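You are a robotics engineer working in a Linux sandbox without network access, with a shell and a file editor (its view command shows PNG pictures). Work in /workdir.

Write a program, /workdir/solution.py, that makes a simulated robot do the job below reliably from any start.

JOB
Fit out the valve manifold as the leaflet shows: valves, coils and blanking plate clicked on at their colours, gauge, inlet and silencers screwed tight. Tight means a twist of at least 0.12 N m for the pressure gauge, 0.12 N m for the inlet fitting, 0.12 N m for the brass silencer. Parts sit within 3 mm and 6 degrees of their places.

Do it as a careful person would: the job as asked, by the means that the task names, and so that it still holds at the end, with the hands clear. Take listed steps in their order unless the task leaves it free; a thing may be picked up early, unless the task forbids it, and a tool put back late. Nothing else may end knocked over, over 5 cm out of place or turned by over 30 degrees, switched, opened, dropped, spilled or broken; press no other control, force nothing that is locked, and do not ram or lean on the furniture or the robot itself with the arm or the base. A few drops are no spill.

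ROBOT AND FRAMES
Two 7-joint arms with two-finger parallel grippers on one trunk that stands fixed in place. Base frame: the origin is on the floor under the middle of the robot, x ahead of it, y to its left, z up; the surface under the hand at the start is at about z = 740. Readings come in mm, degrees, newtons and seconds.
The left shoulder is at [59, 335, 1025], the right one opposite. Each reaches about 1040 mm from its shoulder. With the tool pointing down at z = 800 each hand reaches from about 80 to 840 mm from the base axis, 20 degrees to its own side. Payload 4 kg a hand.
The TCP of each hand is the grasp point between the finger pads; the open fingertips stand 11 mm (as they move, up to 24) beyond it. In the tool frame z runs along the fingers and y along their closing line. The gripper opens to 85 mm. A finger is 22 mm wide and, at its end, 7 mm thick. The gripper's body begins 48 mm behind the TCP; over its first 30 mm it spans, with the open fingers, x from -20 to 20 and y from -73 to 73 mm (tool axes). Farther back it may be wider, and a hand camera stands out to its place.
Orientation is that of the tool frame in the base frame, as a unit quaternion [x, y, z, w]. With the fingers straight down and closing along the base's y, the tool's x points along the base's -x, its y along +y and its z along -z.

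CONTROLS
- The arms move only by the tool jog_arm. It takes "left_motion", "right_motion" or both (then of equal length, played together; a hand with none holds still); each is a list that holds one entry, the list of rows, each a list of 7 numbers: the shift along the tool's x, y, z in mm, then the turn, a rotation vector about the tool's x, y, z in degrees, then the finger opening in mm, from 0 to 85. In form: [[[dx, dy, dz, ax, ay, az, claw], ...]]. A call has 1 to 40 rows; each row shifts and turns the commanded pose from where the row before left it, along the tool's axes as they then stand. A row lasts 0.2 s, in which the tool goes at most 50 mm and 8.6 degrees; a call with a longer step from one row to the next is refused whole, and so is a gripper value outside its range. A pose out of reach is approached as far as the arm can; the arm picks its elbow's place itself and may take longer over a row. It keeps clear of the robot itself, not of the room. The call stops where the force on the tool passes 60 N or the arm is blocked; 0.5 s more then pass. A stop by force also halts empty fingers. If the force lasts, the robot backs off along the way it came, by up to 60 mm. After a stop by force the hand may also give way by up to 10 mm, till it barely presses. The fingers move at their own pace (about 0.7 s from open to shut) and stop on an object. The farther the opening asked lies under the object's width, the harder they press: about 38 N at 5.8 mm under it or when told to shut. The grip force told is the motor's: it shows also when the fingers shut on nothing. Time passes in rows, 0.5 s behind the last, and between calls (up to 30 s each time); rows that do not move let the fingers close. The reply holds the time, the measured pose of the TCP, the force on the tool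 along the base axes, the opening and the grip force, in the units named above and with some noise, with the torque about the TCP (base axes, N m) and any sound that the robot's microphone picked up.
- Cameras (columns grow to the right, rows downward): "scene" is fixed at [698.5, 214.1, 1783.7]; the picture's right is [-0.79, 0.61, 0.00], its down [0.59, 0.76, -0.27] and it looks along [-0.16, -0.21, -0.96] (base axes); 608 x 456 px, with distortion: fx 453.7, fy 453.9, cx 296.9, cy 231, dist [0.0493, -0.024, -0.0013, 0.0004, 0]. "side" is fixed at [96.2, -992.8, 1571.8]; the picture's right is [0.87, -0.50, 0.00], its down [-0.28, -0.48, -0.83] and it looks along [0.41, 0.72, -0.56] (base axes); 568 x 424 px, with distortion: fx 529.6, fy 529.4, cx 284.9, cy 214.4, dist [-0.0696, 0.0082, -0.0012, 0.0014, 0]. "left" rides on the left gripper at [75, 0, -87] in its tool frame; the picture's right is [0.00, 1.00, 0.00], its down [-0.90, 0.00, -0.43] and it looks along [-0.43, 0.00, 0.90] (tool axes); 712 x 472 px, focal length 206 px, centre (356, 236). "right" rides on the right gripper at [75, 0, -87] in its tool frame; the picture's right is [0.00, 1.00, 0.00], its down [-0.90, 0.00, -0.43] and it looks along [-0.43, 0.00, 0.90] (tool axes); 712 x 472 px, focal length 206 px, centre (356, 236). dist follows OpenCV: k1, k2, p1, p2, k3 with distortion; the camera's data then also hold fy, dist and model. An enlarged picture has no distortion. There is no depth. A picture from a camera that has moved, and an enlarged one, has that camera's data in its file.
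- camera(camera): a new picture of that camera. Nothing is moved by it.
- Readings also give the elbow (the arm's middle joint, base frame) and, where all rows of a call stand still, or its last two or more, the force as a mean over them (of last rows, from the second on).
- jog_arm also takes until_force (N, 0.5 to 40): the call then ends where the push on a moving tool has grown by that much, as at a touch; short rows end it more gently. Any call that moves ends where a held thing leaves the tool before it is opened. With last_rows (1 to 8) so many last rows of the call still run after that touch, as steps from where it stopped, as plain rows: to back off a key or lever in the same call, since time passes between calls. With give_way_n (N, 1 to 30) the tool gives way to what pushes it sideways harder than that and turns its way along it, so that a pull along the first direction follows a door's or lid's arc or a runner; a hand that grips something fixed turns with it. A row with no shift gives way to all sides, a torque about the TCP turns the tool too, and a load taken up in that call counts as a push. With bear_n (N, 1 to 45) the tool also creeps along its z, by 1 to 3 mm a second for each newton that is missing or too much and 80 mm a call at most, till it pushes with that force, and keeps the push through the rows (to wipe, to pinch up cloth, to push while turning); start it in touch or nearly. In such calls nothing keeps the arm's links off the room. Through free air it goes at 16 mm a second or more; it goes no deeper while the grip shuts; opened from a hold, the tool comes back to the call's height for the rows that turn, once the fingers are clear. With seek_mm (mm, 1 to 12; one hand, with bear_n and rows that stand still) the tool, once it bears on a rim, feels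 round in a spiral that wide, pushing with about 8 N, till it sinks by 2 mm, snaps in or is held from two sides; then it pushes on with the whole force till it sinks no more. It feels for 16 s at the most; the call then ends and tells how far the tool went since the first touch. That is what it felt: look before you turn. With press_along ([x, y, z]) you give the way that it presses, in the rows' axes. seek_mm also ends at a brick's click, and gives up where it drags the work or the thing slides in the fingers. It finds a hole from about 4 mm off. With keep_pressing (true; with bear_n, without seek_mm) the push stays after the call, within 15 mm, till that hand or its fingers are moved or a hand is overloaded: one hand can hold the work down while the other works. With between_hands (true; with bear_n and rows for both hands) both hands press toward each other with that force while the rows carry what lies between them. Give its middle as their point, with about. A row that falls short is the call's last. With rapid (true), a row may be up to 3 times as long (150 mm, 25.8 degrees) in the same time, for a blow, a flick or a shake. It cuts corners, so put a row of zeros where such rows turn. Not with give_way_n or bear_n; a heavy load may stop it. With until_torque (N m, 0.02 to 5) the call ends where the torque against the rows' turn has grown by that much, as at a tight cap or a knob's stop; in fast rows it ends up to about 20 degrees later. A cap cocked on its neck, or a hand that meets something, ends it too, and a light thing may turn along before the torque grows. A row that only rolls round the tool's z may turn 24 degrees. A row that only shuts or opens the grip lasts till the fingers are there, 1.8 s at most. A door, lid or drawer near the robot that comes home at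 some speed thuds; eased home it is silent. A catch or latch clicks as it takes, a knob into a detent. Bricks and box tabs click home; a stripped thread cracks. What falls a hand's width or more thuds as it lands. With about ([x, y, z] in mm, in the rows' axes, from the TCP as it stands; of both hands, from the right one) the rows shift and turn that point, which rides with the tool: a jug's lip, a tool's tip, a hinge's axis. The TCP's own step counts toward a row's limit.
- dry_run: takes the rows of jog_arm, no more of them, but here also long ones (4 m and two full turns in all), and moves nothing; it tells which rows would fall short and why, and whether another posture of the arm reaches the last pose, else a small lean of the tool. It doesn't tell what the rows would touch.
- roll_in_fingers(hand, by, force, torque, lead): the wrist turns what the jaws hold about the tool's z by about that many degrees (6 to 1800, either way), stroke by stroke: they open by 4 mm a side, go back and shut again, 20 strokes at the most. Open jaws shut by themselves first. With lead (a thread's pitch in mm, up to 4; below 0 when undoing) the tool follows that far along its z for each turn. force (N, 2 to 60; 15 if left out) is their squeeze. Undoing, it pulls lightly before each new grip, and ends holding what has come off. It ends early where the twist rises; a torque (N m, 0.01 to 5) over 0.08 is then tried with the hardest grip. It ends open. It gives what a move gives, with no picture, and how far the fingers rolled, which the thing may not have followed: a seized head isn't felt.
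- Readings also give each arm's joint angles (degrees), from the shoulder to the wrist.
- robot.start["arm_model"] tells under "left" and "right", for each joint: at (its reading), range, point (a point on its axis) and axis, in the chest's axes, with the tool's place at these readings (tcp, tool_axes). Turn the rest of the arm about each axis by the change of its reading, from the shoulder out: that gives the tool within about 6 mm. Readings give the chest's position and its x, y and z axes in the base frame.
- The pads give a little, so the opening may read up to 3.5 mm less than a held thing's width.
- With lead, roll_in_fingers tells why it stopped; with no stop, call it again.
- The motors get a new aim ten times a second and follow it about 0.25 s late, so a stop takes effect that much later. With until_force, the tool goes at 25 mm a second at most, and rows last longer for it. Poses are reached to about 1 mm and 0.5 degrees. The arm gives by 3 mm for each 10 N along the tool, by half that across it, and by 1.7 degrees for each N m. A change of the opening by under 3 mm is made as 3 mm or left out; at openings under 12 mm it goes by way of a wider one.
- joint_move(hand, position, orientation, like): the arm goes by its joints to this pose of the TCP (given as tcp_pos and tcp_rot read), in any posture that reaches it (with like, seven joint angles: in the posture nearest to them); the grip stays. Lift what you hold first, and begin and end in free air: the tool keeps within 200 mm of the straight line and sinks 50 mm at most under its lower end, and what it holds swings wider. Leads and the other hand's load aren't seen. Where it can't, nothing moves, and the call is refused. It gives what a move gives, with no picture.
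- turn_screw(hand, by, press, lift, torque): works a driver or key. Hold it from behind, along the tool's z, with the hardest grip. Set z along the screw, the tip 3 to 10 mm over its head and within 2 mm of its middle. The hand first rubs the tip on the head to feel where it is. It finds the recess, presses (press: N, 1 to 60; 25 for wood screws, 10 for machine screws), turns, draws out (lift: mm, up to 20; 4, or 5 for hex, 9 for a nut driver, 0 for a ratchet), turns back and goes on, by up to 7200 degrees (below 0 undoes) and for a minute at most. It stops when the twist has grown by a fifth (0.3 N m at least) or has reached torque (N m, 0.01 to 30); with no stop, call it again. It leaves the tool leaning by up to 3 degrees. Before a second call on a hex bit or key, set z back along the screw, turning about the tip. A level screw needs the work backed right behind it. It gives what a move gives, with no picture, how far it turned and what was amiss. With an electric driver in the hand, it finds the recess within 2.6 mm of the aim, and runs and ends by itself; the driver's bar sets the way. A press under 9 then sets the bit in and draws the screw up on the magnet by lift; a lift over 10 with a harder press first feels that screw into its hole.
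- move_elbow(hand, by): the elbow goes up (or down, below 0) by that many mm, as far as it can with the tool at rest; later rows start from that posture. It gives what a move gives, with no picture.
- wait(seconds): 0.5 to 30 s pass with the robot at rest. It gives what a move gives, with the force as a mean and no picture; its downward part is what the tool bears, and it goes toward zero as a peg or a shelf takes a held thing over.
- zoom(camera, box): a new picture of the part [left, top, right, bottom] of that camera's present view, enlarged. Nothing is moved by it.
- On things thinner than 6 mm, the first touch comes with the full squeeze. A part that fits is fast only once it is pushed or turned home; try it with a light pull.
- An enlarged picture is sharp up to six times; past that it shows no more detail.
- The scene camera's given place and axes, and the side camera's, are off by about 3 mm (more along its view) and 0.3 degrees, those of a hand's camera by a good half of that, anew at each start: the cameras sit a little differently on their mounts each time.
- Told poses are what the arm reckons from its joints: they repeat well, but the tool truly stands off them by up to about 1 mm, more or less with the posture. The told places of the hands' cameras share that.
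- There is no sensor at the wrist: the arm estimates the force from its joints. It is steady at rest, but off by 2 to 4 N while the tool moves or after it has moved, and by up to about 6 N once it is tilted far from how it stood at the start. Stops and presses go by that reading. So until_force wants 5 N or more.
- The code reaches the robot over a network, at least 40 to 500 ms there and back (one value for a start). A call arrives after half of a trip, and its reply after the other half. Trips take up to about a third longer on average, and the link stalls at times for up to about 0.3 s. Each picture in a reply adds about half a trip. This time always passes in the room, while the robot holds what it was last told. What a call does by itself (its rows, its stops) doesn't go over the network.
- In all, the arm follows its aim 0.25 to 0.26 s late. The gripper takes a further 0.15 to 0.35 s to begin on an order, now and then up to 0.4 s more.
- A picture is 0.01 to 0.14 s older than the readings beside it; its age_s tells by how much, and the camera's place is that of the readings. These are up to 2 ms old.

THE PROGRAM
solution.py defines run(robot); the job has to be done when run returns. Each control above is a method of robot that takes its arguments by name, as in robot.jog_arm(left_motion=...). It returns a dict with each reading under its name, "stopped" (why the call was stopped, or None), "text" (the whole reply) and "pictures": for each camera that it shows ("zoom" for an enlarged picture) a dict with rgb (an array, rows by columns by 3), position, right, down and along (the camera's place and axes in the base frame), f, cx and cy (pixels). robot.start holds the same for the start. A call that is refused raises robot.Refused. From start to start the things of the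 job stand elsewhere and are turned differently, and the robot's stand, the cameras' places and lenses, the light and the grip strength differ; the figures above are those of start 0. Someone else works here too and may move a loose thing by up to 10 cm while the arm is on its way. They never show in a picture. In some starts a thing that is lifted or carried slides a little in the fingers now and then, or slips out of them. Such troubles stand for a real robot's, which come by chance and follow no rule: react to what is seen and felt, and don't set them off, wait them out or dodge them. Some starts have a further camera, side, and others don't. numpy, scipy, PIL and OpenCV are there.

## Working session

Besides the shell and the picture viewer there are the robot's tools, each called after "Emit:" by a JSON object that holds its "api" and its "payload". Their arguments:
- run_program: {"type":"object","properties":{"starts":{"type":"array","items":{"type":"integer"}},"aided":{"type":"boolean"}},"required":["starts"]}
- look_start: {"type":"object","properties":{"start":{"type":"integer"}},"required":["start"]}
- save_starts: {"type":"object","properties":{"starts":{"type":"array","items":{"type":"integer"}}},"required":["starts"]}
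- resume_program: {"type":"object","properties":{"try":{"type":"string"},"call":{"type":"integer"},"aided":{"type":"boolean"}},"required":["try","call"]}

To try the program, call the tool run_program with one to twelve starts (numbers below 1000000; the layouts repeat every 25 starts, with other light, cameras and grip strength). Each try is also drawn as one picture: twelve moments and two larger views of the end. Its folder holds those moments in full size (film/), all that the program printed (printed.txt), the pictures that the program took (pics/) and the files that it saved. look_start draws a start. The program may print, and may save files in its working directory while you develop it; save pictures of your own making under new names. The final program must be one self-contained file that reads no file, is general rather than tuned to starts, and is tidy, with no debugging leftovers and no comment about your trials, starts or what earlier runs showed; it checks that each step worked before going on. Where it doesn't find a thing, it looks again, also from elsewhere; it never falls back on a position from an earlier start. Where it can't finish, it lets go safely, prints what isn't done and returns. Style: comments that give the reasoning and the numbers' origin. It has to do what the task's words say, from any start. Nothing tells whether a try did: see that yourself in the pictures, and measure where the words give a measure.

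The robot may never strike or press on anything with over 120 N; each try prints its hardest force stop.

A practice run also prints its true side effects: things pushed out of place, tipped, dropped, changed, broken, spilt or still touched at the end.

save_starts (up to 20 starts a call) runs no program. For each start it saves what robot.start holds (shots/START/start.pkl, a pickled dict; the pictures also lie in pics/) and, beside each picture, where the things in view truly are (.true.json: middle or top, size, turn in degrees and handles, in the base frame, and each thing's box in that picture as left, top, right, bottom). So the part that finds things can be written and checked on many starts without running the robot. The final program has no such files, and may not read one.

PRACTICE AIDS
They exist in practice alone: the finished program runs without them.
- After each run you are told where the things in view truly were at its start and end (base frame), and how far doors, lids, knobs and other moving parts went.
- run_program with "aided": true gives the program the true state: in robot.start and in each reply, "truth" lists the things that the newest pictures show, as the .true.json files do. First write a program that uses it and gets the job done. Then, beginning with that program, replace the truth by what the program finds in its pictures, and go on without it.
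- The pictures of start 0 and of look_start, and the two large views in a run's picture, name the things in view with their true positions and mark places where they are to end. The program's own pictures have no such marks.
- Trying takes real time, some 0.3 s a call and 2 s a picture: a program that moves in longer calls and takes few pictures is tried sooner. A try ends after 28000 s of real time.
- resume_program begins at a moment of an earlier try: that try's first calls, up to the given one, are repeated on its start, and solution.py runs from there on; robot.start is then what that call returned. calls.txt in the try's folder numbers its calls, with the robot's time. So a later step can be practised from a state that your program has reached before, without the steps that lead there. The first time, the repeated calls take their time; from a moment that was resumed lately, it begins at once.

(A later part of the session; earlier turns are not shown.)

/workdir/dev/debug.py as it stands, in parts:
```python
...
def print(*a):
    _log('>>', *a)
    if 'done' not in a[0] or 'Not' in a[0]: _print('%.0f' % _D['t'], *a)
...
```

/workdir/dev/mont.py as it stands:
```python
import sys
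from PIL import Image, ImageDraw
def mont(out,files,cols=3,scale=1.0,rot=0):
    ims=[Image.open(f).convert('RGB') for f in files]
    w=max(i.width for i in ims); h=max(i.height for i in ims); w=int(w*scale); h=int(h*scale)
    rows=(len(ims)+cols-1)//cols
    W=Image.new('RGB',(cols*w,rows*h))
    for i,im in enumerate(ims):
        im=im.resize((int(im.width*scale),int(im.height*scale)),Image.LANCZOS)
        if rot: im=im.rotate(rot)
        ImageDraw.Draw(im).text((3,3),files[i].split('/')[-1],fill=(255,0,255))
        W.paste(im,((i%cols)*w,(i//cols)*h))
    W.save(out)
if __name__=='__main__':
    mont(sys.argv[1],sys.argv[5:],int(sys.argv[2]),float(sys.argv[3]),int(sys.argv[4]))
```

View /workdir/runs/014_start1/film.png

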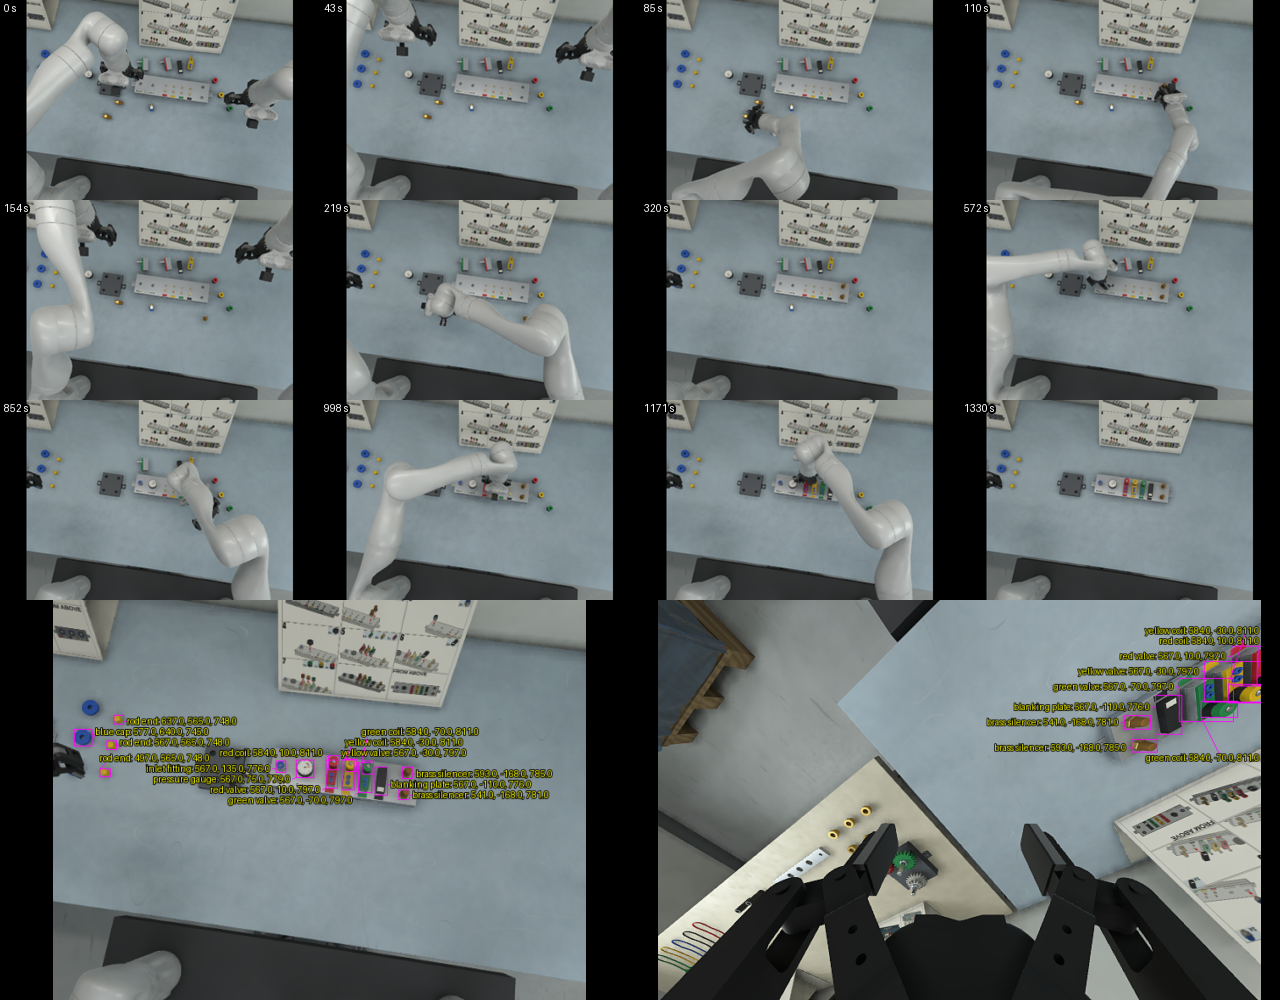

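```bash
cd /workdir/runs/014_start1; python ../../dev/mont.py ../../v/a.png 2 1 0 o018* o019* $(ls o*hand_rear* | sed -n 4,5p); grep -v '\. jog_' log.txt | sed -n '150,420p' | grep -v 'travel\|feel_down\|recognise\|press\|first_step' | cut -c1-220
```

```text
 211.3 #148         -> [409.7 210.1 826.6] z[  0 -99 -15] x[100   0   0] held [33.9 -0.  21.5] z[-100    0    0] x[  0 100   0] ERR [ 0.6 -0.1 -0.5] truth tilt 98 yaw -93.0 o039_hand_rear_silencer.jpg
 216.3 #150       release  
 219.0 #152   carry rear silencer
 219.0 #152       -> left w 24.2 16 final tool [410.1 179.5 767.4] z[  0  71 -70] x[  0 -70 -71] to [ 597.9 -151.3  793.3] z[-21 -77 -61] x[-16 -59  79]
 228.9 #156       dry left hand would fall short: row 4, 5, 6, 7 (row 4: joint 6, 7 at its end (1 is at the shoulder); short by 17.0 mm and 3.0 degrees; another posture of the arm reaches the last pose)
 228.9 #157       dry left hand would fall short: row 4, 5, 6, 7 (row 4: joint 6, 7 at its end (1 is at the shoulder); short by 3.0 mm and 1.0 degrees; another posture of the arm reaches the last pose)
 228.9 #158       dry left hand would fall short: row 5, 6, 7 (row 5: joint 6, 7 at its end (1 is at the shoulder); short by 68.0 mm and 17.0 degrees; another posture of the arm reaches the last pose)
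 240.7 #164       -> near [410.1 190.  750.9] [409.6 211.3 753.7] z[  0 -99 -14] x[100   0   0] ERR [-0.4  1.   0.7] truth tilt 98 yaw -90.0 o040_rear_silencer.jpg
 240.7 #164       -> left w 24.2 16 final tool [409.6 179.4 767.3] z[  0  71 -70] x[  0 -70 -71] to [ 597.9 -151.3  793.3] z[-21 -77 -61] x[-16 -59  79]
 240.7 #164     pick rear silencer 
 249.2 #169     insert rear silencer  
 256.1 #173       look_in_hand rear silencer  
 256.1 #174         -> [ 591.7 -173.7  791.6] z[ 4 11 99] x[-97  26   1] held [-8.5  0.4 35.4] z[ 72  -1 -69] x[  1 100   0] ERR [-0.5 -2.4  1. ] truth tilt 1 yaw 75.0 o041_hand_rear_silencer.jpg
 256.1 #174       fit base q0.70 [ 0.  -0.7  0.1]
 264.9 #182       release  
 267.6 #184   fasten rear silencer
 273.2 #188       dry right hand would fall short: row 4, 5, 6, 7, 8, 9, 10, 11, 17, 18, 19 (row 4: joint 6, 7 at its end (1 is at the shoulder); short by 26.0 mm and 24.0 degrees; another posture of the arm reaches the 
 273.2 #189       dry right hand would fall short: row 4, 5, 6, 7, 8, 9, 10, 11, 17, 18, 19 (row 4: joint 6, 7 at its end (1 is at the shoulder); short by 26.0 mm and 24.0 degrees; another posture of the arm reaches the 
 273.2 #190       dry right hand would fall short: row 4, 5, 6, 7, 8, 9, 10, 11, 17, 18, 19 (row 4: joint 6, 7 at its end (1 is at the shoulder); short by 26.0 mm and 23.0 degrees; another posture of the arm reaches the 
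 273.2 #191       dry right hand would fall short: row 11, 12, 13, 14, 15, 16, 17, 18 (row 11: joint 6, 7 at its end (1 is at the shoulder); short by 10.0 mm and 1.0 degrees; another posture of the arm reaches the last p
 273.2 #191   >> rear silencer: the right arm can't reach the pose
 273.2 #191   fasten rear silencer
 273.2 #192       dry right hand would fall short: row 4, 5, 6, 7, 8, 9, 10, 11, 17, 18, 19 (row 4: joint 6, 7 at its end (1 is at the shoulder); short by 26.0 mm and 24.0 degrees; another posture of the arm reaches the 
 273.2 #193       dry right hand would fall short: row 4, 5, 6, 7, 8, 9, 10, 11, 17, 18, 19 (row 4: joint 6, 7 at its end (1 is at the shoulder); short by 26.0 mm and 24.0 degrees; another posture of the arm reaches the 
 273.2 #194       dry right hand would fall short: row 4, 5, 6, 7, 8, 9, 10, 11, 17, 18, 19 (row 4: joint 6, 7 at its end (1 is at the shoulder); short by 26.0 mm and 23.0 degrees; another posture of the arm reaches the 
 273.2 #195       dry right hand would fall short: row 11, 12, 13, 14, 15, 16, 17, 18 (row 11: joint 6, 7 at its end (1 is at the shoulder); short by 10.0 mm and 1.0 degrees; another posture of the arm reaches the last p
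 273.2 #195   >> rear silencer: the right arm can't reach the pose
 273.2 #195   fasten rear silencer
 273.2 #196       dry right hand would fall short: row 4, 5, 6, 7, 8, 9, 10, 11, 17, 18, 19 (row 4: joint 6, 7 at its end (1 is at the shoulder); short by 26.0 mm and 24.0 degrees; another posture of the arm reaches the 
 273.2 #197       dry right hand would fall short: row 4, 5, 6, 7, 8, 9, 10, 11, 17, 18, 19 (row 4: joint 6, 7 at its end (1 is at the shoulder); short by 26.0 mm and 24.0 degrees; another posture of the arm reaches the 
 273.2 #198       dry right hand would fall short: row 4, 5, 6, 7, 8, 9, 10, 11, 17, 18, 19 (row 4: joint 6, 7 at its end (1 is at the shoulder); short by 26.0 mm and 23.0 degrees; another posture of the arm reaches the 
 273.2 #199       dry right hand would fall short: row 11, 12, 13, 14, 15, 16, 17, 18 (row 11: joint 6, 7 at its end (1 is at the shoulder); short by 10.0 mm and 1.0 degrees; another posture of the arm reaches the last p
 273.2 #199   >> rear silencer: the right arm can't reach the pose
 273.2 #199   fasten rear silencer
 273.2 #200       dry right hand would fall short: row 4, 5, 6, 7, 8, 9, 10, 11, 17, 18, 19 (row 4: joint 6, 7 at its end (1 is at the shoulder); short by 26.0 mm and 24.0 degrees; another posture of the arm reaches the 
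 273.2 #201       dry right hand would fall short: row 4, 5, 6, 7, 8, 9, 10, 11, 17, 18, 19 (row 4: joint 6, 7 at its end (1 is at the shoulder); short by 26.0 mm and 24.0 degrees; another posture of the arm reaches the 
 273.2 #202       dry right hand would fall short: row 4, 5, 6, 7, 8, 9, 10, 11, 17, 18, 19 (row 4: joint 6, 7 at its end (1 is at the shoulder); short by 26.0 mm and 23.0 degrees; another posture of the arm reaches the 
 273.2 #203       dry right hand would fall short: row 11, 12, 13, 14, 15, 16, 17, 18 (row 11: joint 6, 7 at its end (1 is at the shoulder); short by 10.0 mm and 1.0 degrees; another posture of the arm reaches the last p
 273.2 #203   >> rear silencer: the right arm can't reach the pose
 273.2 #203   fasten rear silencer
 273.2 #204       dry right hand would fall short: row 4, 5, 6, 7, 8, 9, 10, 11, 17, 18, 19 (row 4: joint 6, 7 at its end (1 is at the shoulder); short by 26.0 mm and 24.0 degrees; another posture of the arm reaches the 
 273.2 #205       dry right hand would fall short: row 4, 5, 6, 7, 8, 9, 10, 11, 17, 18, 19 (row 4: joint 6, 7 at its end (1 is at the shoulder); short by 26.0 mm and 24.0 degrees; another posture of the arm reaches the 
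 273.2 #206       dry right hand would fall short: row 4, 5, 6, 7, 8, 9, 10, 11, 17, 18, 19 (row 4: joint 6, 7 at its end (1 is at the shoulder); short by 26.0 mm and 23.0 degrees; another posture of the arm reaches the 
 273.2 #207       dry right hand would fall short: row 11, 12, 13, 14, 15, 16, 17, 18 (row 11: joint 6, 7 at its end (1 is at the shoulder); short by 10.0 mm and 1.0 degrees; another posture of the arm reaches the last p
 273.2 #207   >> rear silencer: the right arm can't reach the pose
 273.2 #207   fasten rear silencer
 273.2 #208       dry right hand would fall short: row 4, 5, 6, 7, 8, 9, 10, 11, 17, 18, 19 (row 4: joint 6, 7 at its end (1 is at the shoulder); short by 26.0 mm and 24.0 degrees; another posture of the arm reaches the 
 273.2 #209       dry right hand would fall short: row 4, 5, 6, 7, 8, 9, 10, 11, 17, 18, 19 (row 4: joint 6, 7 at its end (1 is at the shoulder); short by 26.0 mm and 24.0 degrees; another posture of the arm reaches the 
 273.2 #210       dry right hand would fall short: row 4, 5, 6, 7, 8, 9, 10, 11, 17, 18, 19 (row 4: joint 6, 7 at its end (1 is at the shoulder); short by 26.0 mm and 23.0 degrees; another posture of the arm reaches the 
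 273.2 #211       dry right hand would fall short: row 11, 12, 13, 14, 15, 16, 17, 18 (row 11: joint 6, 7 at its end (1 is at the shoulder); short by 10.0 mm and 1.0 degrees; another posture of the arm reaches the last p
 273.2 #211   >> rear silencer: the right arm can't reach the pose
 273.2 #211   fasten rear silencer
 273.2 #212       dry right hand would fall short: row 4, 5, 6, 7, 8, 9, 10, 11, 17, 18, 19 (row 4: joint 6, 7 at its end (1 is at the shoulder); short by 26.0 mm and 24.0 degrees; another posture of the arm reaches the 
 273.2 #213       dry right hand would fall short: row 4, 5, 6, 7, 8, 9, 10, 11, 17, 18, 19 (row 4: joint 6, 7 at its end (1 is at the shoulder); short by 26.0 mm and 24.0 degrees; another posture of the arm reaches the 
 273.2 #214       dry right hand would fall short: row 4, 5, 6, 7, 8, 9, 10, 11, 17, 18, 19 (row 4: joint 6, 7 at its end (1 is at the shoulder); short by 26.0 mm and 23.0 degrees; another posture of the arm reaches the 
 273.2 #215       dry right hand would fall short: row 11, 12, 13, 14, 15, 16, 17, 18 (row 11: joint 6, 7 at its end (1 is at the shoulder); short by 10.0 mm and 1.0 degrees; another posture of the arm reaches the last p
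 273.2 #215   >> rear silencer: the right arm can't reach the pose
 273.2 #215   fasten rear silencer
 273.2 #216       dry right hand would fall short: row 4, 5, 6, 7, 8, 9, 10, 11, 17, 18, 19 (row 4: joint 6, 7 at its end (1 is at the shoulder); short by 26.0 mm and 24.0 degrees; another posture of the arm reaches the 
 273.2 #217       dry right hand would fall short: row 4, 5, 6, 7, 8, 9, 10, 11, 17, 18, 19 (row 4: joint 6, 7 at its end (1 is at the shoulder); short by 26.0 mm and 24.0 degrees; another posture of the arm reaches the 
 273.2 #218       dry right hand would fall short: row 4, 5, 6, 7, 8, 9, 10, 11, 17, 18, 19 (row 4: joint 6, 7 at its end (1 is at the shoulder); short by 26.0 mm and 23.0 degrees; another posture of the arm reaches the 
 273.2 #219       dry right hand would fall short: row 11, 12, 13, 14, 15, 16, 17, 18 (row 11: joint 6, 7 at its end (1 is at the shoulder); short by 10.0 mm and 1.0 degrees; another posture of the arm reaches the last p
 273.2 #219   >> rear silencer: the right arm can't reach the pose
 273.2 #219   fasten rear silencer
 273.2 #220       dry right hand would fall short: row 4, 5, 6, 7, 8, 9, 10, 11, 17, 18, 19 (row 4: joint 6, 7 at its end (1 is at the shoulder); short by 26.0 mm and 24.0 degrees; another posture of the arm reaches the 
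 273.2 #221       dry right hand would fall short: row 4, 5, 6, 7, 8, 9, 10, 11, 17, 18, 19 (row 4: joint 6, 7 at its end (1 is at the shoulder); short by 26.0 mm and 24.0 degrees; another posture of the arm reaches the 
 273.2 #222       dry right hand would fall short: row 4, 5, 6, 7, 8, 9, 10, 11, 17, 18, 19 (row 4: joint 6, 7 at its end (1 is at the shoulder); short by 26.0 mm and 23.0 degrees; another posture of the arm reaches the 
 273.2 #223       dry right hand would fall short: row 11, 12, 13, 14, 15, 16, 17, 18 (row 11: joint 6, 7 at its end (1 is at the shoulder); short by 10.0 mm and 1.0 degrees; another posture of the arm reaches the last p
 273.2 #223   >> rear silencer: the right arm can't reach the pose
 273.2 #223 mount front silencer
 273.2 #223   carry front silencer
 273.2 #223       -> left w 24.2 16 final tool [ 441.7 -195.   774.9] z[ 10  -9 -99] x[ 73 -67  13] to [ 539.5 -166.7  797.9] z[  9  -9 -99] x[ 70 -70  13]
 273.2 #224       dry left hand would fall short: row 7, 8, 9, 10, 11, 12, 13 (row 7: joint 6, 7 at its end (1 is at the shoulder); short by 22.0 mm and 8.0 degrees; another posture of the arm reaches the last pose)
 273.2 #225       dry left hand would fall short: row 7, 8, 9, 10, 11, 12, 13 (row 7: joint 6, 7 at its end (1 is at the shoulder); short by 24.0 mm and 9.0 degrees; another posture of the arm reaches the last pose)
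 273.2 #226       dry left hand would fall short: row 7, 8, 9, 10, 11, 12, 13 (row 7: joint 6, 7 at its end (1 is at the shoulder); short by 26.0 mm and 10.0 degrees; another posture of the arm reaches the last pose)
 283.1 #231       -> near [ 443.5 -196.6  762.1] [ 443.2 -197.   740.6] z[  0   0 100] x[66 76  0] ERR [ 0.2 -1.   1.1] truth tilt 0 yaw -162.0 o042_front_silencer.jpg
 283.1 #231       -> left w 24.2 16 final tool [ 441.4 -195.4  774.9] z[ 10  -9 -99] x[ 75 -65  13] to [ 539.5 -166.7  797.9] z[  9  -9 -99] x[ 70 -70  13]
 283.1 #231     pick front silencer 
 291.6 #236     insert front silencer  
 295.8 #239       look_in_hand front silencer  
 295.8 #240         -> [ 540.3 -167.8  791. ] z[  1  -4 100] x[70 71  2] held [-3.5  0.2 34.1] z[ 16   2 -99] x[   0 -100   -2] ERR [ 0.5 -0.6  0.5] truth tilt 0 yaw -165.0 o043_hand_front_silencer.jpg
 295.8 #240       fit base q0.73 [-0.7 -0.3 -0.1]
 309.4 #253       release  
 312.1 #255   fasten front silencer
 320.9 #259       dry right hand would fall short: row 4, 5, 6, 7, 8, 9, 10, 11, 12 (row 4: joint 6, 7 at its end (1 is at the shoulder); short by 25.0 mm and 20.0 degrees; another posture of the arm reaches the last pos
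 320.9 #260       dry right hand would fall short: row 4, 5, 6, 7, 8, 9, 10, 11, 12 (row 4: joint 6, 7 at its end (1 is at the shoulder); short by 25.0 mm and 20.0 degrees; another posture of the arm reaches the last pos
 320.9 #261       dry right hand would fall short: row 4, 5, 6, 7, 8, 9, 10, 11, 12 (row 4: joint 6, 7 at its end (1 is at the shoulder); short by 25.0 mm and 20.0 degrees; another posture of the arm reaches the last pos
 325.8 #265       -> near [ 541.2 -168.4  785.1] [ 540.8 -168.3  763.4] z[  0   0 100] x[72 70  0] ERR [-0.2 -0.3 -0.1] truth tilt 0 yaw -165.0 o044_front_silencer.jpg
 325.8 #265     screw right front silencer 
 325.8 #266         dry right hand would fall short: row 2, 3, 4, 5, 6, 7, 8, 9, 10 (row 2: joint 6, 7 at its end (1 is at the shoulder); short by 1.0 mm and 4.0 degrees; another posture of the arm reaches the last pose)
 325.8 #267         dry right hand would fall short: row 2, 3, 4, 5, 6, 7, 8, 9, 10 (row 2: joint 7 at its end (1 is at the shoulder); short by 1.0 mm and 4.0 degrees; another posture of the arm reaches the last pose)
 325.8 #268         dry right hand would fall short: row 2, 3, 4, 5, 6, 7, 8, 9, 10 (row 2: joint 7 at its end (1 is at the shoulder); short by 1.0 mm and 4.0 degrees; another posture of the arm reaches the last pose)
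 410.2 #277       . roll r 0 {'by': 1800, 'force': 15, 'torque': 0.3, 'lead': 1.337} [ 541.1 -168.2  798.7] F [-0.1 -0.4  0.6] w 31.6 rolled 890.0 6
 445.2 #278       . roll r 0 {'by': 1800, 'force': 15, 'torque': 0.3, 'lead': 1.337} [ 540.8 -168.   798.3] F [ 1.3 -0.5  0.4] w 32.0 STOP the twist at the wrist rose to the torque asked for rolled 181.0 4
 446.8 #279   >> front silencer: done
 446.8 #279 mount inlet fitting
 446.8 #279   carry inlet fitting
 446.8 #279       -> left w 25.4 16 final tool [448.3  61.2 767.7] z[ 60  11 -79] x[-78 -15 -61] to [575.9 148.5 793. ] z[-40 -69 -61] x[-31 -53  79]
 455.4 #283       dry left hand would fall short: row 4, 5, 6, 7, 8, 9, 10, 11 (row 4: joint 6, 7 at its end (1 is at the shoulder); short by 35.0 mm and 23.0 degrees; another posture of the arm reaches the last pose)
 455.4 #284       dry left hand would fall short: row 4, 5, 6, 7, 8, 9, 10, 11 (row 4: joint 6, 7 at its end (1 is at the shoulder); short by 34.0 mm and 22.0 degrees; another posture of the arm reaches the last pose)
 455.4 #285       dry left hand would fall short: row 4, 5, 6, 7, 8, 9, 10, 11 (row 4: joint 6, 7 at its end (1 is at the shoulder); short by 29.0 mm and 19.0 degrees; another posture of the arm reaches the last pose)
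 461.9 #289       -> near [461.   63.5 751.5] [476.6  67.6 751.3] z[-98 -19   0] x[ 19 -98   0] ERR [0.4 0.5 0.3] truth tilt 90 yaw -169.0 o045_inlet_fitting.jpg
 461.9 #289       -> left w 25.4 16 final tool [447.7  62.2 767.5] z[ 60  11 -79] x[-78 -15 -61] to [575.9 148.5 793. ] z[-40 -69 -61] x[-31 -53  79]
 461.9 #289     pick inlet fitting 
 461.9 #290         dry left hand would fall short: row 2, 3, 4, 5, 6, 7, 8, 9 (row 2: joint 7 at its end (1 is at the shoulder); short by 7.0 mm and 17.0 degrees; another posture of the arm reaches the last pose)
 461.9 #291         dry left hand would fall short: row 2, 3, 4, 5, 6, 7, 8, 9 (row 2: joint 7 at its end (1 is at the shoulder); short by 7.0 mm and 16.0 degrees; another posture of the arm reaches the last pose)
 461.9 #292         dry left hand would fall short: row 2, 3, 4, 5, 6, 7, 8, 9 (row 2: joint 7 at its end (1 is at the shoulder); short by 8.0 mm and 17.0 degrees; another posture of the arm reaches the last pose)
 476.6 #299     insert inlet fitting  
 476.6 #300         dry left hand would fall short: row 7, 8, 9, 10, 11, 12, 13, 14, 15 (row 7: joint 5, 7 at its end (1 is at the shoulder); short by 2.0 mm and 8.0 degrees; another posture of the arm reaches the last p
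 476.6 #301         dry left hand would fall short: row 7, 8, 9, 10, 11, 12, 13, 14, 15 (row 7: joint 5, 7 at its end (1 is at the shoulder); short by 2.0 mm and 8.0 degrees; another posture of the arm reaches the last p
 476.6 #302         dry left hand would fall short: row 7, 8, 9, 10, 11, 12, 13, 14, 15 (row 7: joint 5, 7 at its end (1 is at the shoulder); short by 1.0 mm and 4.0 degrees; another posture of the arm reaches the last p
 486.3 #305       look_in_hand inlet fitting  
 486.3 #306         -> [566.1 133.5 790.7] z[  1   1 100] x[ 86 -50   0] held [-12.4   0.   31.7] z[ 79   0 -61] x[   0 -100    0] ERR [-0.8 -0.4  0.2] truth tilt 0 yaw 60.0 o046_hand_inlet_fitting.jpg
 486.3 #306       fit base q0.73 [-0.5  0.1  1.2]
 493.3 #312       release  
 496.0 #314   fasten inlet fitting
 499.9 #318       -> near [567.8 134.5 780.1] [567.1 135.  763.5] z[  0   0 100] x[88 48  0] ERR [ 0.1 -0.  -0. ] truth tilt 0 yaw 60.0 o047_inlet_fitting.jpg
 499.9 #318     screw left inlet fitting 
 572.1 #325       . roll l 0 {'by': 1800, 'force': 15, 'torque': 0.3, 'lead': 1.337} [567.2 134.4 799.1] F [-1.6  0.  -2.5] w 32.3 rolled 970.0 6
 596.3 #326       . roll l 0 {'by': 1800, 'force': 15, 'torque': 0.3, 'lead': 1.337} [567.1 134.8 799.1] F [-2.2  0.2 -2.5] w 32.6 STOP the twist at the wrist rose to the torque asked for rolled 94.0 3
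 597.9 #327   >> inlet fitting: done
 597.9 #328       dry left hand would fall short: row 12, 13, 14, 15, 16, 17, 18, 19 (row 12: joint 5, 7 at its end (1 is at the shoulder); short by 9.0 mm and 14.0 degrees; another posture of the arm reaches the last po
 597.9 #329       dry left hand would fall short: row 12, 13, 14, 15, 16, 17, 18, 19 (row 12: joint 5, 7 at its end (1 is at the shoulder); short by 9.0 mm and 14.0 degrees; another posture of the arm reaches the last po
 597.9 #330       dry left hand would fall short: row 12, 13, 14, 15, 16, 17, 18, 19 (row 12: joint 5, 7 at its end (1 is at the shoulder); short by 9.0 mm and 14.0 degrees; another posture of the arm reaches the last po
 606.9 #336       dry right hand would fall short: row 3, 4, 5, 6, 7, 8, 9, 10, 11 (row 3: joint 6, 7 at its end (1 is at the shoulder); short by 4.0 mm and 3.0 degrees; another posture of the arm reaches the last pose)
 606.9 #337       dry right hand would fall short: row 3, 4, 5, 6, 7, 8, 9, 10, 11 (row 3: joint 6, 7 at its end (1 is at the shoulder); short by 4.0 mm and 3.0 degrees; another posture of the arm reaches the last pose)
 606.9 #338       dry right hand would fall short: row 3, 4, 5, 6, 7, 8, 9, 10, 11 (row 3: joint 6, 7 at its end (1 is at the shoulder); short by 4.0 mm and 3.0 degrees; another posture of the arm reaches the last pose)
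 610.9 #343       -> near [837.3  55.5 751.6] None NONE o048_red_valve.jpg
 610.9 #344       -> near [820.5  25.2 751.6] None NONE o049_red_valve.jpg
 610.9 #345       -> near [689.   28.  751.6] [697.1   0.1 751.5] z[-30  95   0] x[95 30  0] ERR [ 0.4 -1.2  0.5] truth tilt 90 yaw 95.0 o050_red_valve.jpg
 610.9 #346       -> near [833.7  56.3 751.6] None NONE o051_yellow_valve.jpg
 610.9 #347       -> near [708.  -96.3 769.6] [708.7 -96.6 740.4] z[  0   0 100] x[100  -8   0] ERR [ 0.7 -0.6  0.4] truth tilt 0 yaw -94.0 o052_yellow_valve.jpg
 610.9 #348       -> near [671.4 143.7 751.6] [675.9 114.1 751.4] z[-16  99   0] x[99 16  0] ERR [ 0.4 -0.2  0.4] truth tilt 90 yaw 87.0 o053_green_valve.jpg
 610.9 #349       -> near [ 597.6 -164.5  762.1] [ 593.1 -168.9  763.5] z[  0   0 100] x[85 53  0] ERR [ 0.1 -0.9  0. ] truth tilt 0 yaw 62.0 o054_rear_silencer.jpg
 610.9 #350       -> near [ 638.4 -226.   753.6] [ 638.8 -226.3  740.6] z[  0   0 100] x[100   1   0] ERR [-0.2 -0.3  0.6] truth tilt 0 yaw -40.0 o055_red_coil.jpg
 610.9 #351       -> near [ 569.4 -261.8  753.6] [ 569.2 -261.8  740.6] z[  0   0 100] x[100  -3   0] ERR [ 0.2 -0.8  0.6] truth tilt 0 yaw 60.0 o056_yellow_coil.jpg
 610.9 #352       -> near [ 509.4 -309.8  753.6] [ 509.5 -309.5  740.6] z[  0   0 100] x[100   4   0] ERR [ 0.5 -0.5  0.6] truth tilt 0 yaw 48.0 o057_green_coil.jpg
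 610.9 #353       -> near [687.3 -47.1 748.6] [688.1 -47.2 740.4] z[  0   0 100] x[96 27  0] ERR [ 1.1 -1.2  0.4] truth tilt 0 yaw -74.0 o058_blanking_plate.jpg
 610.9 #356       -> left w 40 16 final tool [576.4 392.  786.5] z[   0    0 -100] x[-19 -98   0] to [567.6  74.5 809.5] z[   0    0 -100] x[100   0   0]
 610.9 #357       dry right hand would fall short: row 2, 3, 4, 5, 6, 7, 8, 9, 10 (row 2: joint 6, 7 at its end (1 is at the shoulder); short by 1.0 mm and 3.0 degrees; another posture of the arm reaches the last pose)
 610.9 #358       dry right hand would fall short: row 2, 3, 4, 5, 6, 7, 8, 9, 10 (row 2: joint 6, 7 at its end (1 is at the shoulder); short by 1.0 mm and 3.0 degrees; another posture of the arm reaches the last pose)
 610.9 #359       dry right hand would fall short: row 2, 3, 4, 5, 6, 7, 8, 9, 10 (row 2: joint 6, 7 at its end (1 is at the shoulder); short by 1.0 mm and 3.0 degrees; another posture of the arm reaches the last pose)
 653.7 #366       -> left w 40 16 final tool [576.  392.3 786.4] z[   0    0 -100] x[-29 -96   0] to [567.6  74.5 809.5] z[   0    0 -100] x[100   0   0]
 674.7 #377       fit base q0.88 [-0.4 -0.4 -0. ]
 687.5 #389       release  
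 764.6 #401       . roll l 0 {'by': 1800, 'force': 15, 'torque': 0.3, 'lead': 1.337} [567.6  74.8 809.3] F [ 0.2  0.7 -1.7] w 58.8 rolled 820.0 6
 804.4 #402       . roll l 0 {'by': 1800, 'force': 15, 'torque': 0.3, 'lead': 1.337} [567.5  75.1 809.4] F [-1.5  0.6 -2.5] w 58.8 STOP the twist at the wrist rose to the torque asked for rolled 245.0 4
 806.0 #403 mount red valve
 806.0 #403   carry red valve
 806.0 #403       -> left w 64 16 stage tool [691.1  19.3 763.2] z[  8 -25 -97] x[ 29 -92  26] to [ 425.6 -207.7  763.3] z[-13 -22 -97] x[-48 -84  26]
 815.1 #407       -> near [688.4  27.8 751.5] [696.1   0.3 751.3] z[-30  95   0] x[95 30  0] ERR [-0.7 -1.   0.3] truth tilt 90 yaw 95.0 o065_red_valve.jpg
 815.1 #407       -> left w 64 16 stage tool [690.   19.5 763. ] z[  8 -25 -97] x[ 29 -92  26] to [ 425.6 -207.7  763.3] z[-13 -22 -97] x[-48 -84  26]
 815.1 #407     pick red valve 
 826.3 #413     put_down red valve  
 829.1 #415       look_in_hand red valve 
 829.1 #416         -> [ 414.3 -225.2  838. ] z[50 87  0] x[ 87 -50  -1] held [16.7  0.2 16.5] z[-97   0 -26] x[   0 -100    1] ERR [-0.2 -0.1 -0.1] truth tilt 90 yaw -13.0 o066_hand_red_valve.jpg
 834.8 #418       release  
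 837.5 #420   carry red valve
 837.5 #420       -> right w 64 16 final tool [ 428.8 -203.4  763.6] z[-30 -53 -79] x[ 40  69 -61] to [567.5  -2.5 795.8] z[  0  79 -61] x[ 0 61 79]
 843.4 #424       dry right hand would fall short: row 4, 5, 6, 7 (row 4: joint 6, 7 at its end (1 is at the shoulder); short by 59.0 mm and 13.0 degrees; another posture of the arm reaches the last pose)
 843.4 #425       dry right hand would fall short: row 4, 5, 6, 7 (row 4: joint 6, 7 at its end (1 is at the shoulder); short by 49.0 mm and 11.0 degrees; another posture of the arm reaches the last pose)
 843.4 #426       dry right hand would fall short: row 4, 5, 6, 7 (row 4: joint 6, 7 at its end (1 is at the shoulder); short by 43.0 mm and 9.0 degrees; another posture of the arm reaches the last pose)
 852.5 #430       -> near [ 430.2 -201.   751.6] [ 416.1 -225.2  751.1] z[50 86  0] x[ 86 -50   0] ERR [0.7 0.9 0.1] truth tilt 90 yaw 48.0 o067_red_valve.jpg
 852.5 #430       -> right w 64 16 final tool [ 429.3 -202.5  763.1] z[-31 -53 -79] x[ 40  69 -61] to [567.5  -2.5 795.8] z[  0  79 -61] x[ 0 61 79]
```

View /workdir/v/a.png

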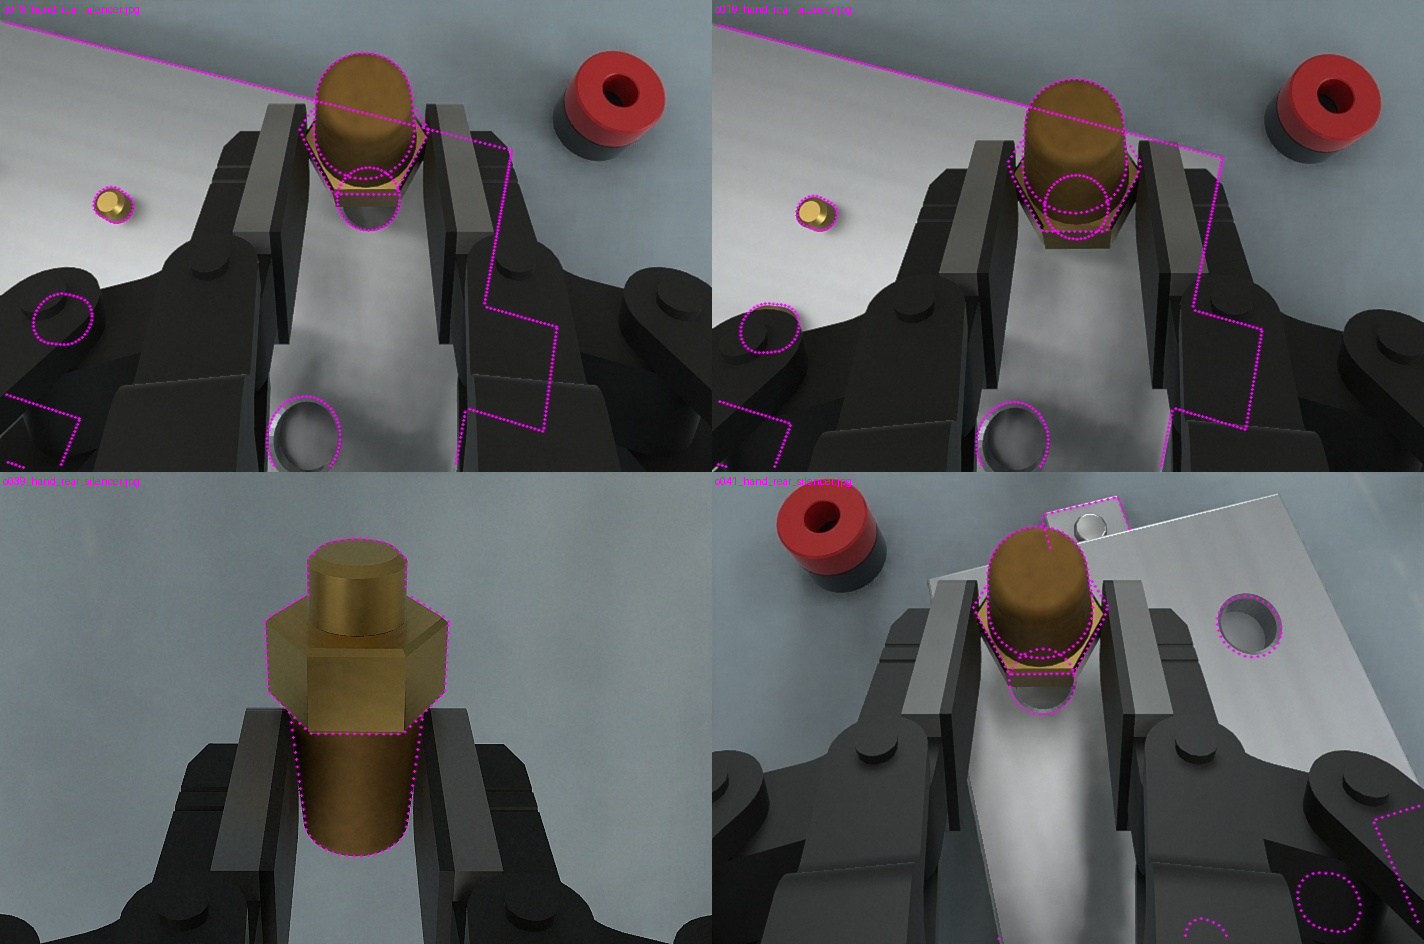

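```bash
cd /workdir; cat > dev/lg.py <<'EOF'
import sys,re
# usage: lg.py run from_t to_t [level]  level 0: events only, 1: + results, 2: + moves
d,a,b=sys.argv[1],float(sys.argv[2]),float(sys.argv[3]); lv=int(sys.argv[4]) if len(sys.argv)>4 else 1
import glob
for f in sorted(glob.glob('/workdir/runs/%s*/log.txt'%d)):
  print('==',f.split('/')[-2])
  for l in open(f):
    try: t=float(l[:6])
    except: print(l.rstrip()); continue
    if not a<=t<=b: continue
    body=l[12:].strip(); w=body.split()[0] if body else ''
    k=2
    if w=='>>' or 'HEARD' in body or ('STOP' in body and 'as much as was asked' not in body) or 'FAIL' in body: k=0
    elif w in('->','dry','fit') or ' roll ' in body or w in('let_go','survey','shove','check'): k=1
    elif w in('travel','feel_down','recognise','first_step','look_in_hand','release','carry','mount'): k=3
    if k<=lv:
        body=re.sub(r'\s+',' ',body).replace('[ ','[').replace('(1 is at the shoulder)','').replace("{'until_force': 8}",'uf').replace('hand would fall short','')
        body=re.sub(r'stopped in row (\d+) \(\w+ hand\): the force on the tool changed by as much as was asked.*?( HEARD| J |$)',r'row\1 touch\2',body)
        body=re.sub(r"\{'by.*?\}",'',body); body=re.sub(r'_[a-z_]+\.jpg','',body); body=re.sub(r'row \d+(, \d+)+ ','',body)
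        print('%.0f %s %s'%(t,l[7:12].strip(),body[:190]))
EOF
python dev/lg.py 014 852 900 2; python dev/lg.py 014 900 1400 1 | grep -v dry
```

```text
== 014_start1
852 #429 . jog_ r 1 [427.6 -202.6 848.5] F [1.3 -2.8 1.4] w 85.3
852 #430 -> near [430.2 -201. 751.6] [416.1 -225.2 751.1] z[50 86 0] x[86 -50 0] ERR [0.7 0.9 0.1] truth tilt 90 yaw 48.0 o067
852 #430 -> right w 64 16 final tool [429.3 -202.5 763.1] z[-31 -53 -79] x[40 69 -61] to [567.5 -2.5 795.8] z[0 79 -61] x[0 61 79]
852 #430 pick red valve
855 #432 . jog_ r 3 [429.7 -202.3 848.3] F [-0.1 -1.8 0.9] w 79.9
856 #433 . jog_ r 3 [429.4 -203.1 847.8] F [0.6 -2.7 1.6] w 79.9
860 #434 . jog_ r 18 uf [429.9 -202.7 763.6] F [0.9 -0.6 3.1] w 79.9 J [34 57 4 85 15 72 20]
862 #435 . jog_ r 3 [428.8 -202.1 762.5] F [3.9 -2.3 2.9] w 79.9
863 #436 . jog_ r 3 [429.9 -202.2 763.4] F [3.3 -2.2 1.7] w 79.9
864 #437 . jog_ r 3 [429. -203.3 763.6] F [3.6 -1.2 2.3] w 79.9
866 #438 . jog_ r 1 [428.9 -203.2 763.5] F [3.5 -1. 2.2] w 63.9
866 #438 insert red valve
869 #440 . jog_ r 15 [566.4 -1. 846.8] F [1.5 -1.6 -0.6] w 63.9 J [-18 63 -48 92 -22 30 102]
871 #441 . jog_ r 6 uf [566.8 -3.1 824.5] F [-1.2 -1.4 0.3] w 63.9 J [-18 66 -48 92 -21 28 103]
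871 #442 -> [566.7 9.5 797.7] z[0 0 100] x[100 0 0] held [-13.6 -0.1 26.3] z[80 0 -61] x[0 100 0] ERR [-0.2 -0.4 -0.3] truth tilt 0 yaw -90.0 o068
871 #442 fit base q0.82 [-0.5 0.2 -0.2]
873 #443 . jog_ r 4 [567.5 -2.8 805.8] F [-1.7 -1.1 -1. ] w 63.9
874 #444 . jog_ r 3 [566.7 -2.8 805. ] F [-0.1 -0.1 1.1] w 63.9
875 #445 . jog_ r 3 [566.8 -3.6 806.5] F [0. -0.2 -0.9] w 63.9
875 #445 press
876 #446 . jog_ r 2 [566.9 -3.5 801. ] F [-1.9 0.5 0.6] w 63.9
877 #447 . jog_ r 2 [567. -3.4 796.1] F [-0.1 0.8 0.4] w 63.9
878 #448 . jog_ r 2 [567.1 -3.3 795.8] F [-1.7 -0.6 3.6] w 63.9
879 #449 . jog_ r 2 [567.1 -3.4 795.9] F [-1.2 -0.4 2.2] w 63.9
880 #450 . jog_ r 1 [567. -3.4 795.8] F [-1.4 -0.7 1.4] w 80.9
882 #451 . jog_ r 5 [566.8 -3.2 840.7] F [-0.5 -1.4 -2.3] w 80.9 J [-17 63 -48 92 -22 30 103]
882 #451 fasten red valve
886 #453 . jog_ r 16 [401.2 -480.4 1059.3] F [0.9 1.6 -0.4] w 80.9 J [-62 14 -48 93 11 78 158]
887 #454 . jog_ r 1 [401.3 -480.3 1059.3] F [0.7 1.3 -0.5] w 85.3
891 #456 . jog_ l 16 [567.9 9.1 867.8] F [-1.2 0.4 -2.1] w 85.3 J [9 60 -58 65 -131 -78 -61]
892 #457 . jog_ l 1 [567.8 9.4 868. ] F [-1.2 0.3 -2.1] w 85.3
892 #458 -> near [567.5 9.5 798.6] [567.3 9.2 769.5] z[0 0 100] x[100 0 0] ERR [0.3 -0.8 0.5] truth tilt 0 yaw -90.0 o069
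892 #458 click left red valve
895 #460 . jog_ l 3 [567.9 9.4 867.3] F [0.3 0.5 -1.5] w 12.9
896 #461 . jog_ l 3 [566.8 8.7 867.7] F [0.2 0.3 -1.3] w 12.9
899 #462 . jog_ l 9 uf [568.3 9.6 827.7] F [-1.9 0.7 -1.1] w 12.9 J [9 63 -57 67 -129 -74 -62]
900 #463 . jog_ l 3 [567.1 9.6 829. ] F [-0.9 0.7 -1.3] w 12.9
== 014_start1
907 #470 . jog_ l 2 [567. 9.8 822.3] F [-0.2 0.3 25. ] w 13.3 HEARD snap
909 #472 >> red valve: done
909 #472 -> right w 22 16 stage tool [706.3 -96.5 775.9] z[13 -1 -99] x[99 -7 13] to [407.6 190. 776. ] z[13 0 -99] x[99 0 13]
923 #481 -> near [708.7 -96.6 769.4] [708.1 -95.3 740.1] z[0 0 100] x[100 -8 0] ERR [0.1 0.7 0.1] truth tilt 0 yaw -94.0 o070
923 #481 -> right w 22 16 stage tool [705.7 -95.1 775.6] z[13 -1 -99] x[99 -8 13] to [407.6 190. 776. ] z[13 0 -99] x[99 0 13]
935 #488 -> [410.8 189.5 839.1] z[0 1 100] x[100 1 0] held [-1. -0.5 36.4] z[13 -1 -99] x[99 0 13] ERR [0.7 0.8 0.1] truth tilt 1 yaw -90.0 o071
944 #492 -> right w 64 16 final tool [409.5 191.4 769.7] z[0 0 -100] x[0 100 0] to [567.5 -30.5 798.7] z[0 0 -100] x[0 100 0]
950 #500 -> near [409.5 191.4 769.6] [409. 191.2 739.8] z[0 0 100] x[100 0 0] ERR [-0. 0.2 -0.2] truth tilt 0 yaw -90.0 o072
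950 #500 -> right w 64 16 final tool [409. 191.2 768.9] z[0 0 -100] x[0 100 0] to [567.5 -30.5 798.7] z[0 0 -100] x[0 100 0]
971 #513 -> [566.9 -30.5 797.2] z[0 0 100] x[100 0 0] held [-0.1 -0.1 29.8] z[0 0 -100] x[0 100 0] ERR [-0.2 0.3 -0.8] truth tilt 0 yaw -90.0 o073
971 #513 fit base q0.78 [-0.4 1.2 0.4]
990 #528 -> near [567.5 -30.5 798.6] [567.4 -30.1 769.4] z[0 0 100] x[100 1 0] ERR [0.4 -0.1 0.4] truth tilt 0 yaw -90.0 o074
1005 #539 . jog_ l 2 [568. -29.3 822.6] F [-0.9 0.7 24. ] w 12.9 HEARD snap
1007 #541 >> yellow valve: done
1007 #541 -> left w 64 8 stage tool [671.3 143. 767.3] z[10 -60 -79] x[12 -78 61] to [410. 174. 769.8] z[0 79 -61] x[0 -61 -79]
1015 #545 -> near [671.4 142.8 751.4] [675.2 113.9 751.2] z[-16 99 0] x[99 16 0] ERR [-0.5 -0.5 0.2] truth tilt 90 yaw 87.0 o075
1015 #545 -> left w 64 8 stage tool [670.5 142.7 767.2] z[10 -60 -79] x[13 -78 61] to [410. 174. 769.8] z[0 79 -61] x[0 -61 -79]
1032 #555 -> [409.5 190.2 843.4] z[0 1 100] x[100 0 0] held [12.2 0.4 29.6] z[-80 0 -61] x[0 -100 0] ERR [-0.6 0.4 0.4] truth tilt 0 yaw -90.0 o076
1041 #559 -> right w 64 16 final tool [410.2 190. 769.7] z[0 0 -100] x[0 100 0] to [567.4 -70.5 798.7] z[0 0 -100] x[0 100 0]
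1054 #572 -> near [410.2 190. 769.6] [410.6 190. 740. ] z[0 0 100] x[100 0 0] ERR [-0.4 0. 0. ] truth tilt 0 yaw -90.0 o077
1054 #572 -> right w 64 16 final tool [410.6 190. 769.1] z[0 0 -100] x[0 100 0] to [567.4 -70.5 798.7] z[0 0 -100] x[0 100 0]
1070 #581 -> [567. -70.5 797.5] z[0 -1 100] x[100 0 0] held [-0.4 -0. 29.6] z[0 0 -100] x[0 100 0] ERR [0.1 0.2 -0.5] truth tilt 0 yaw -90.0 o078
1070 #581 fit base q0.81 [-0.4 1.1 0.7]
1084 #593 -> near [567.4 -70.5 798.6] [567.3 -69.2 768.8] z[0 0 100] x[100 0 0] ERR [0.3 0.8 -0.2] truth tilt 0 yaw -90.0 o079
1094 #601 . jog_ r 2 [566.7 -69.5 822.3] F [-3.2 -4. 32.9] w 13.6 HEARD snap
1097 #603 >> green valve: done
1097 #603 -> right w 64 16 final tool [689.2 -50.9 763. ] z[-7 25 -97] x[-26 93 26] to [567.3 -114.4 792.2] z[0 26 -97] x[0 97 26]
1104 #610 -> near [688.1 -47.2 748.4] [687.2 -46.5 740. ] z[0 0 100] x[96 27 0] ERR [0.2 -0.5 0. ] truth tilt 0 yaw -74.0 o080
1104 #610 -> right w 64 16 final tool [688.2 -50.2 762.6] z[-7 25 -97] x[-26 93 26] to [567.3 -114.4 792.2] z[0 26 -97] x[0 97 26]
1120 #619 -> [567.6 -111.4 798.1] z[0 2 100] x[100 0 0] held [-2.4 -0.3 22.7] z[28 0 -96] x[0 100 0] ERR [-0.5 -0.2 0.1] truth tilt 0 yaw -90.0 o081
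1120 #619 fit base q0.76 [-0.4 0.8 1.1]
1132 #630 -> near [567.3 -110.5 777.6] [566.8 -109.5 769.2] z[0 0 100] x[100 0 0] ERR [-0.2 0.5 0.2] truth tilt 0 yaw -90.0 o082
1143 #638 . jog_ r 2 [561.5 -109.8 808.1] F [-1.8 -3.1 24.2] w 13.3 HEARD snap
1145 #640 >> blanking plate: done
1145 #640 -> right w 24 16 final tool [638.8 -226.3 774.1] z[0 0 -100] x[87 -49 0] to [584.5 9.5 833.1] z[0 0 -100] x[87 50 0]
1153 #647 -> near [638.8 -226.3 753.6] [639.6 -225.1 740.5] z[0 0 100] x[100 -3 0] ERR [0.6 0.9 0.5] truth tilt 0 yaw -40.0 o083
1153 #647 -> right w 24 16 final tool [639.6 -225.1 774. ] z[0 0 -100] x[68 -73 0] to [584.5 9.5 833.1] z[0 0 -100] x[87 50 0]
1166 #655 -> [584.6 9.8 849.3] z[1 0 100] x[-50 87 0] held [0. -0.4 33.8] z[1 0 -100] x[0 -100 0] ERR [0.7 -0.2 -0.7] truth tilt 0 yaw 37.0 o084
1166 #655 fit base q0.37 [-0.2 1. -0.6]
1198 #678 -> near [584.5 9.5 812.6] [583.8 10. 799.8] z[0 0 100] x[-51 86 0] ERR [-0.2 -0. -0.2] truth tilt 0 yaw 37.0 o085
1209 #688 . jog_ l 2 [584.1 10.4 848.7] F [-1.2 -0.3 16.3] w 13.3 HEARD snap
1212 #690 >> red coil: done
1212 #690 -> right w 24 16 final tool [569.2 -261.8 774.1] z[0 0 -100] x[100 -3 0] to [584.5 -30.5 833.1] z[0 0 -100] x[71 71 0]
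1224 #699 -> near [569.2 -261.8 753.6] [570. -260.6 740.5] z[0 0 100] x[100 -2 0] ERR [1. 0.4 0.5] truth tilt 0 yaw 60.0 o086
1224 #699 -> right w 24 16 final tool [570. -260.6 774. ] z[0 0 -100] x[96 -28 0] to [584.5 -30.5 833.1] z[0 0 -100] x[71 71 0]
1237 #708 -> [584.8 -30.3 847.9] z[0 0 100] x[-71 71 0] held [0.1 -0.2 34.3] z[1 0 -100] x[0 -100 0] ERR [0.8 0.7 -0.1] truth tilt 0 yaw 121.0 o087
1237 #708 fit base q0.41 [-0.3 1. -0.8]
1259 #729 -> near [584.5 -30.5 812.6] [584. -29.1 799.7] z[0 0 100] x[-66 75 0] ERR [-0. 0.9 -0.3] truth tilt 0 yaw 120.0 o088
1267 #736 . jog_ r 2 [583.7 -28.9 848.7] F [-0.6 -2.5 20.9] w 13.3 HEARD snap
1269 #738 >> yellow coil: done
1269 #738 -> right w 24 16 final tool [511.2 -311.2 773.9] z[-10 9 -99] x[-73 68 13] to [582.7 -72.2 832.9] z[9 9 -99] x[70 70 13]
1274 #742 -> near [509.5 -309.5 753.6] [509.1 -309.3 740.5] z[0 0 100] x[100 -5 0] ERR [0.1 -0.3 0.5] truth tilt 0 yaw 48.0 o089
1274 #742 -> right w 24 16 final tool [510.7 -311.1 773.9] z[-9 10 -99] x[-67 74 13] to [582.7 -72.2 832.9] z[9 9 -99] x[70 70 13]
1289 #754 -> [584.3 -70.3 848. ] z[1 1 100] x[-71 71 0] held [-1.8 -0.3 34.2] z[14 0 -99] x[0 -100 0] ERR [0.4 0.8 -0. ] truth tilt 0 yaw -39.0 o090
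1289 #754 fit base q0.35 [-0.3 1.1 -0.6]
1312 #776 -> near [584.4 -70.5 812.6] [584.2 -69.6 799.7] z[0 0 100] x[-64 77 0] ERR [0.2 0.4 -0.3] truth tilt 0 yaw -39.0 o091
1323 #786 . jog_ r 2 [584. -70.1 848.5] F [0.4 -2.2 19.8] w 13.3 HEARD snap
1325 #788 >> green coil: done
1330 #790 >> Not done: rear silencer
```

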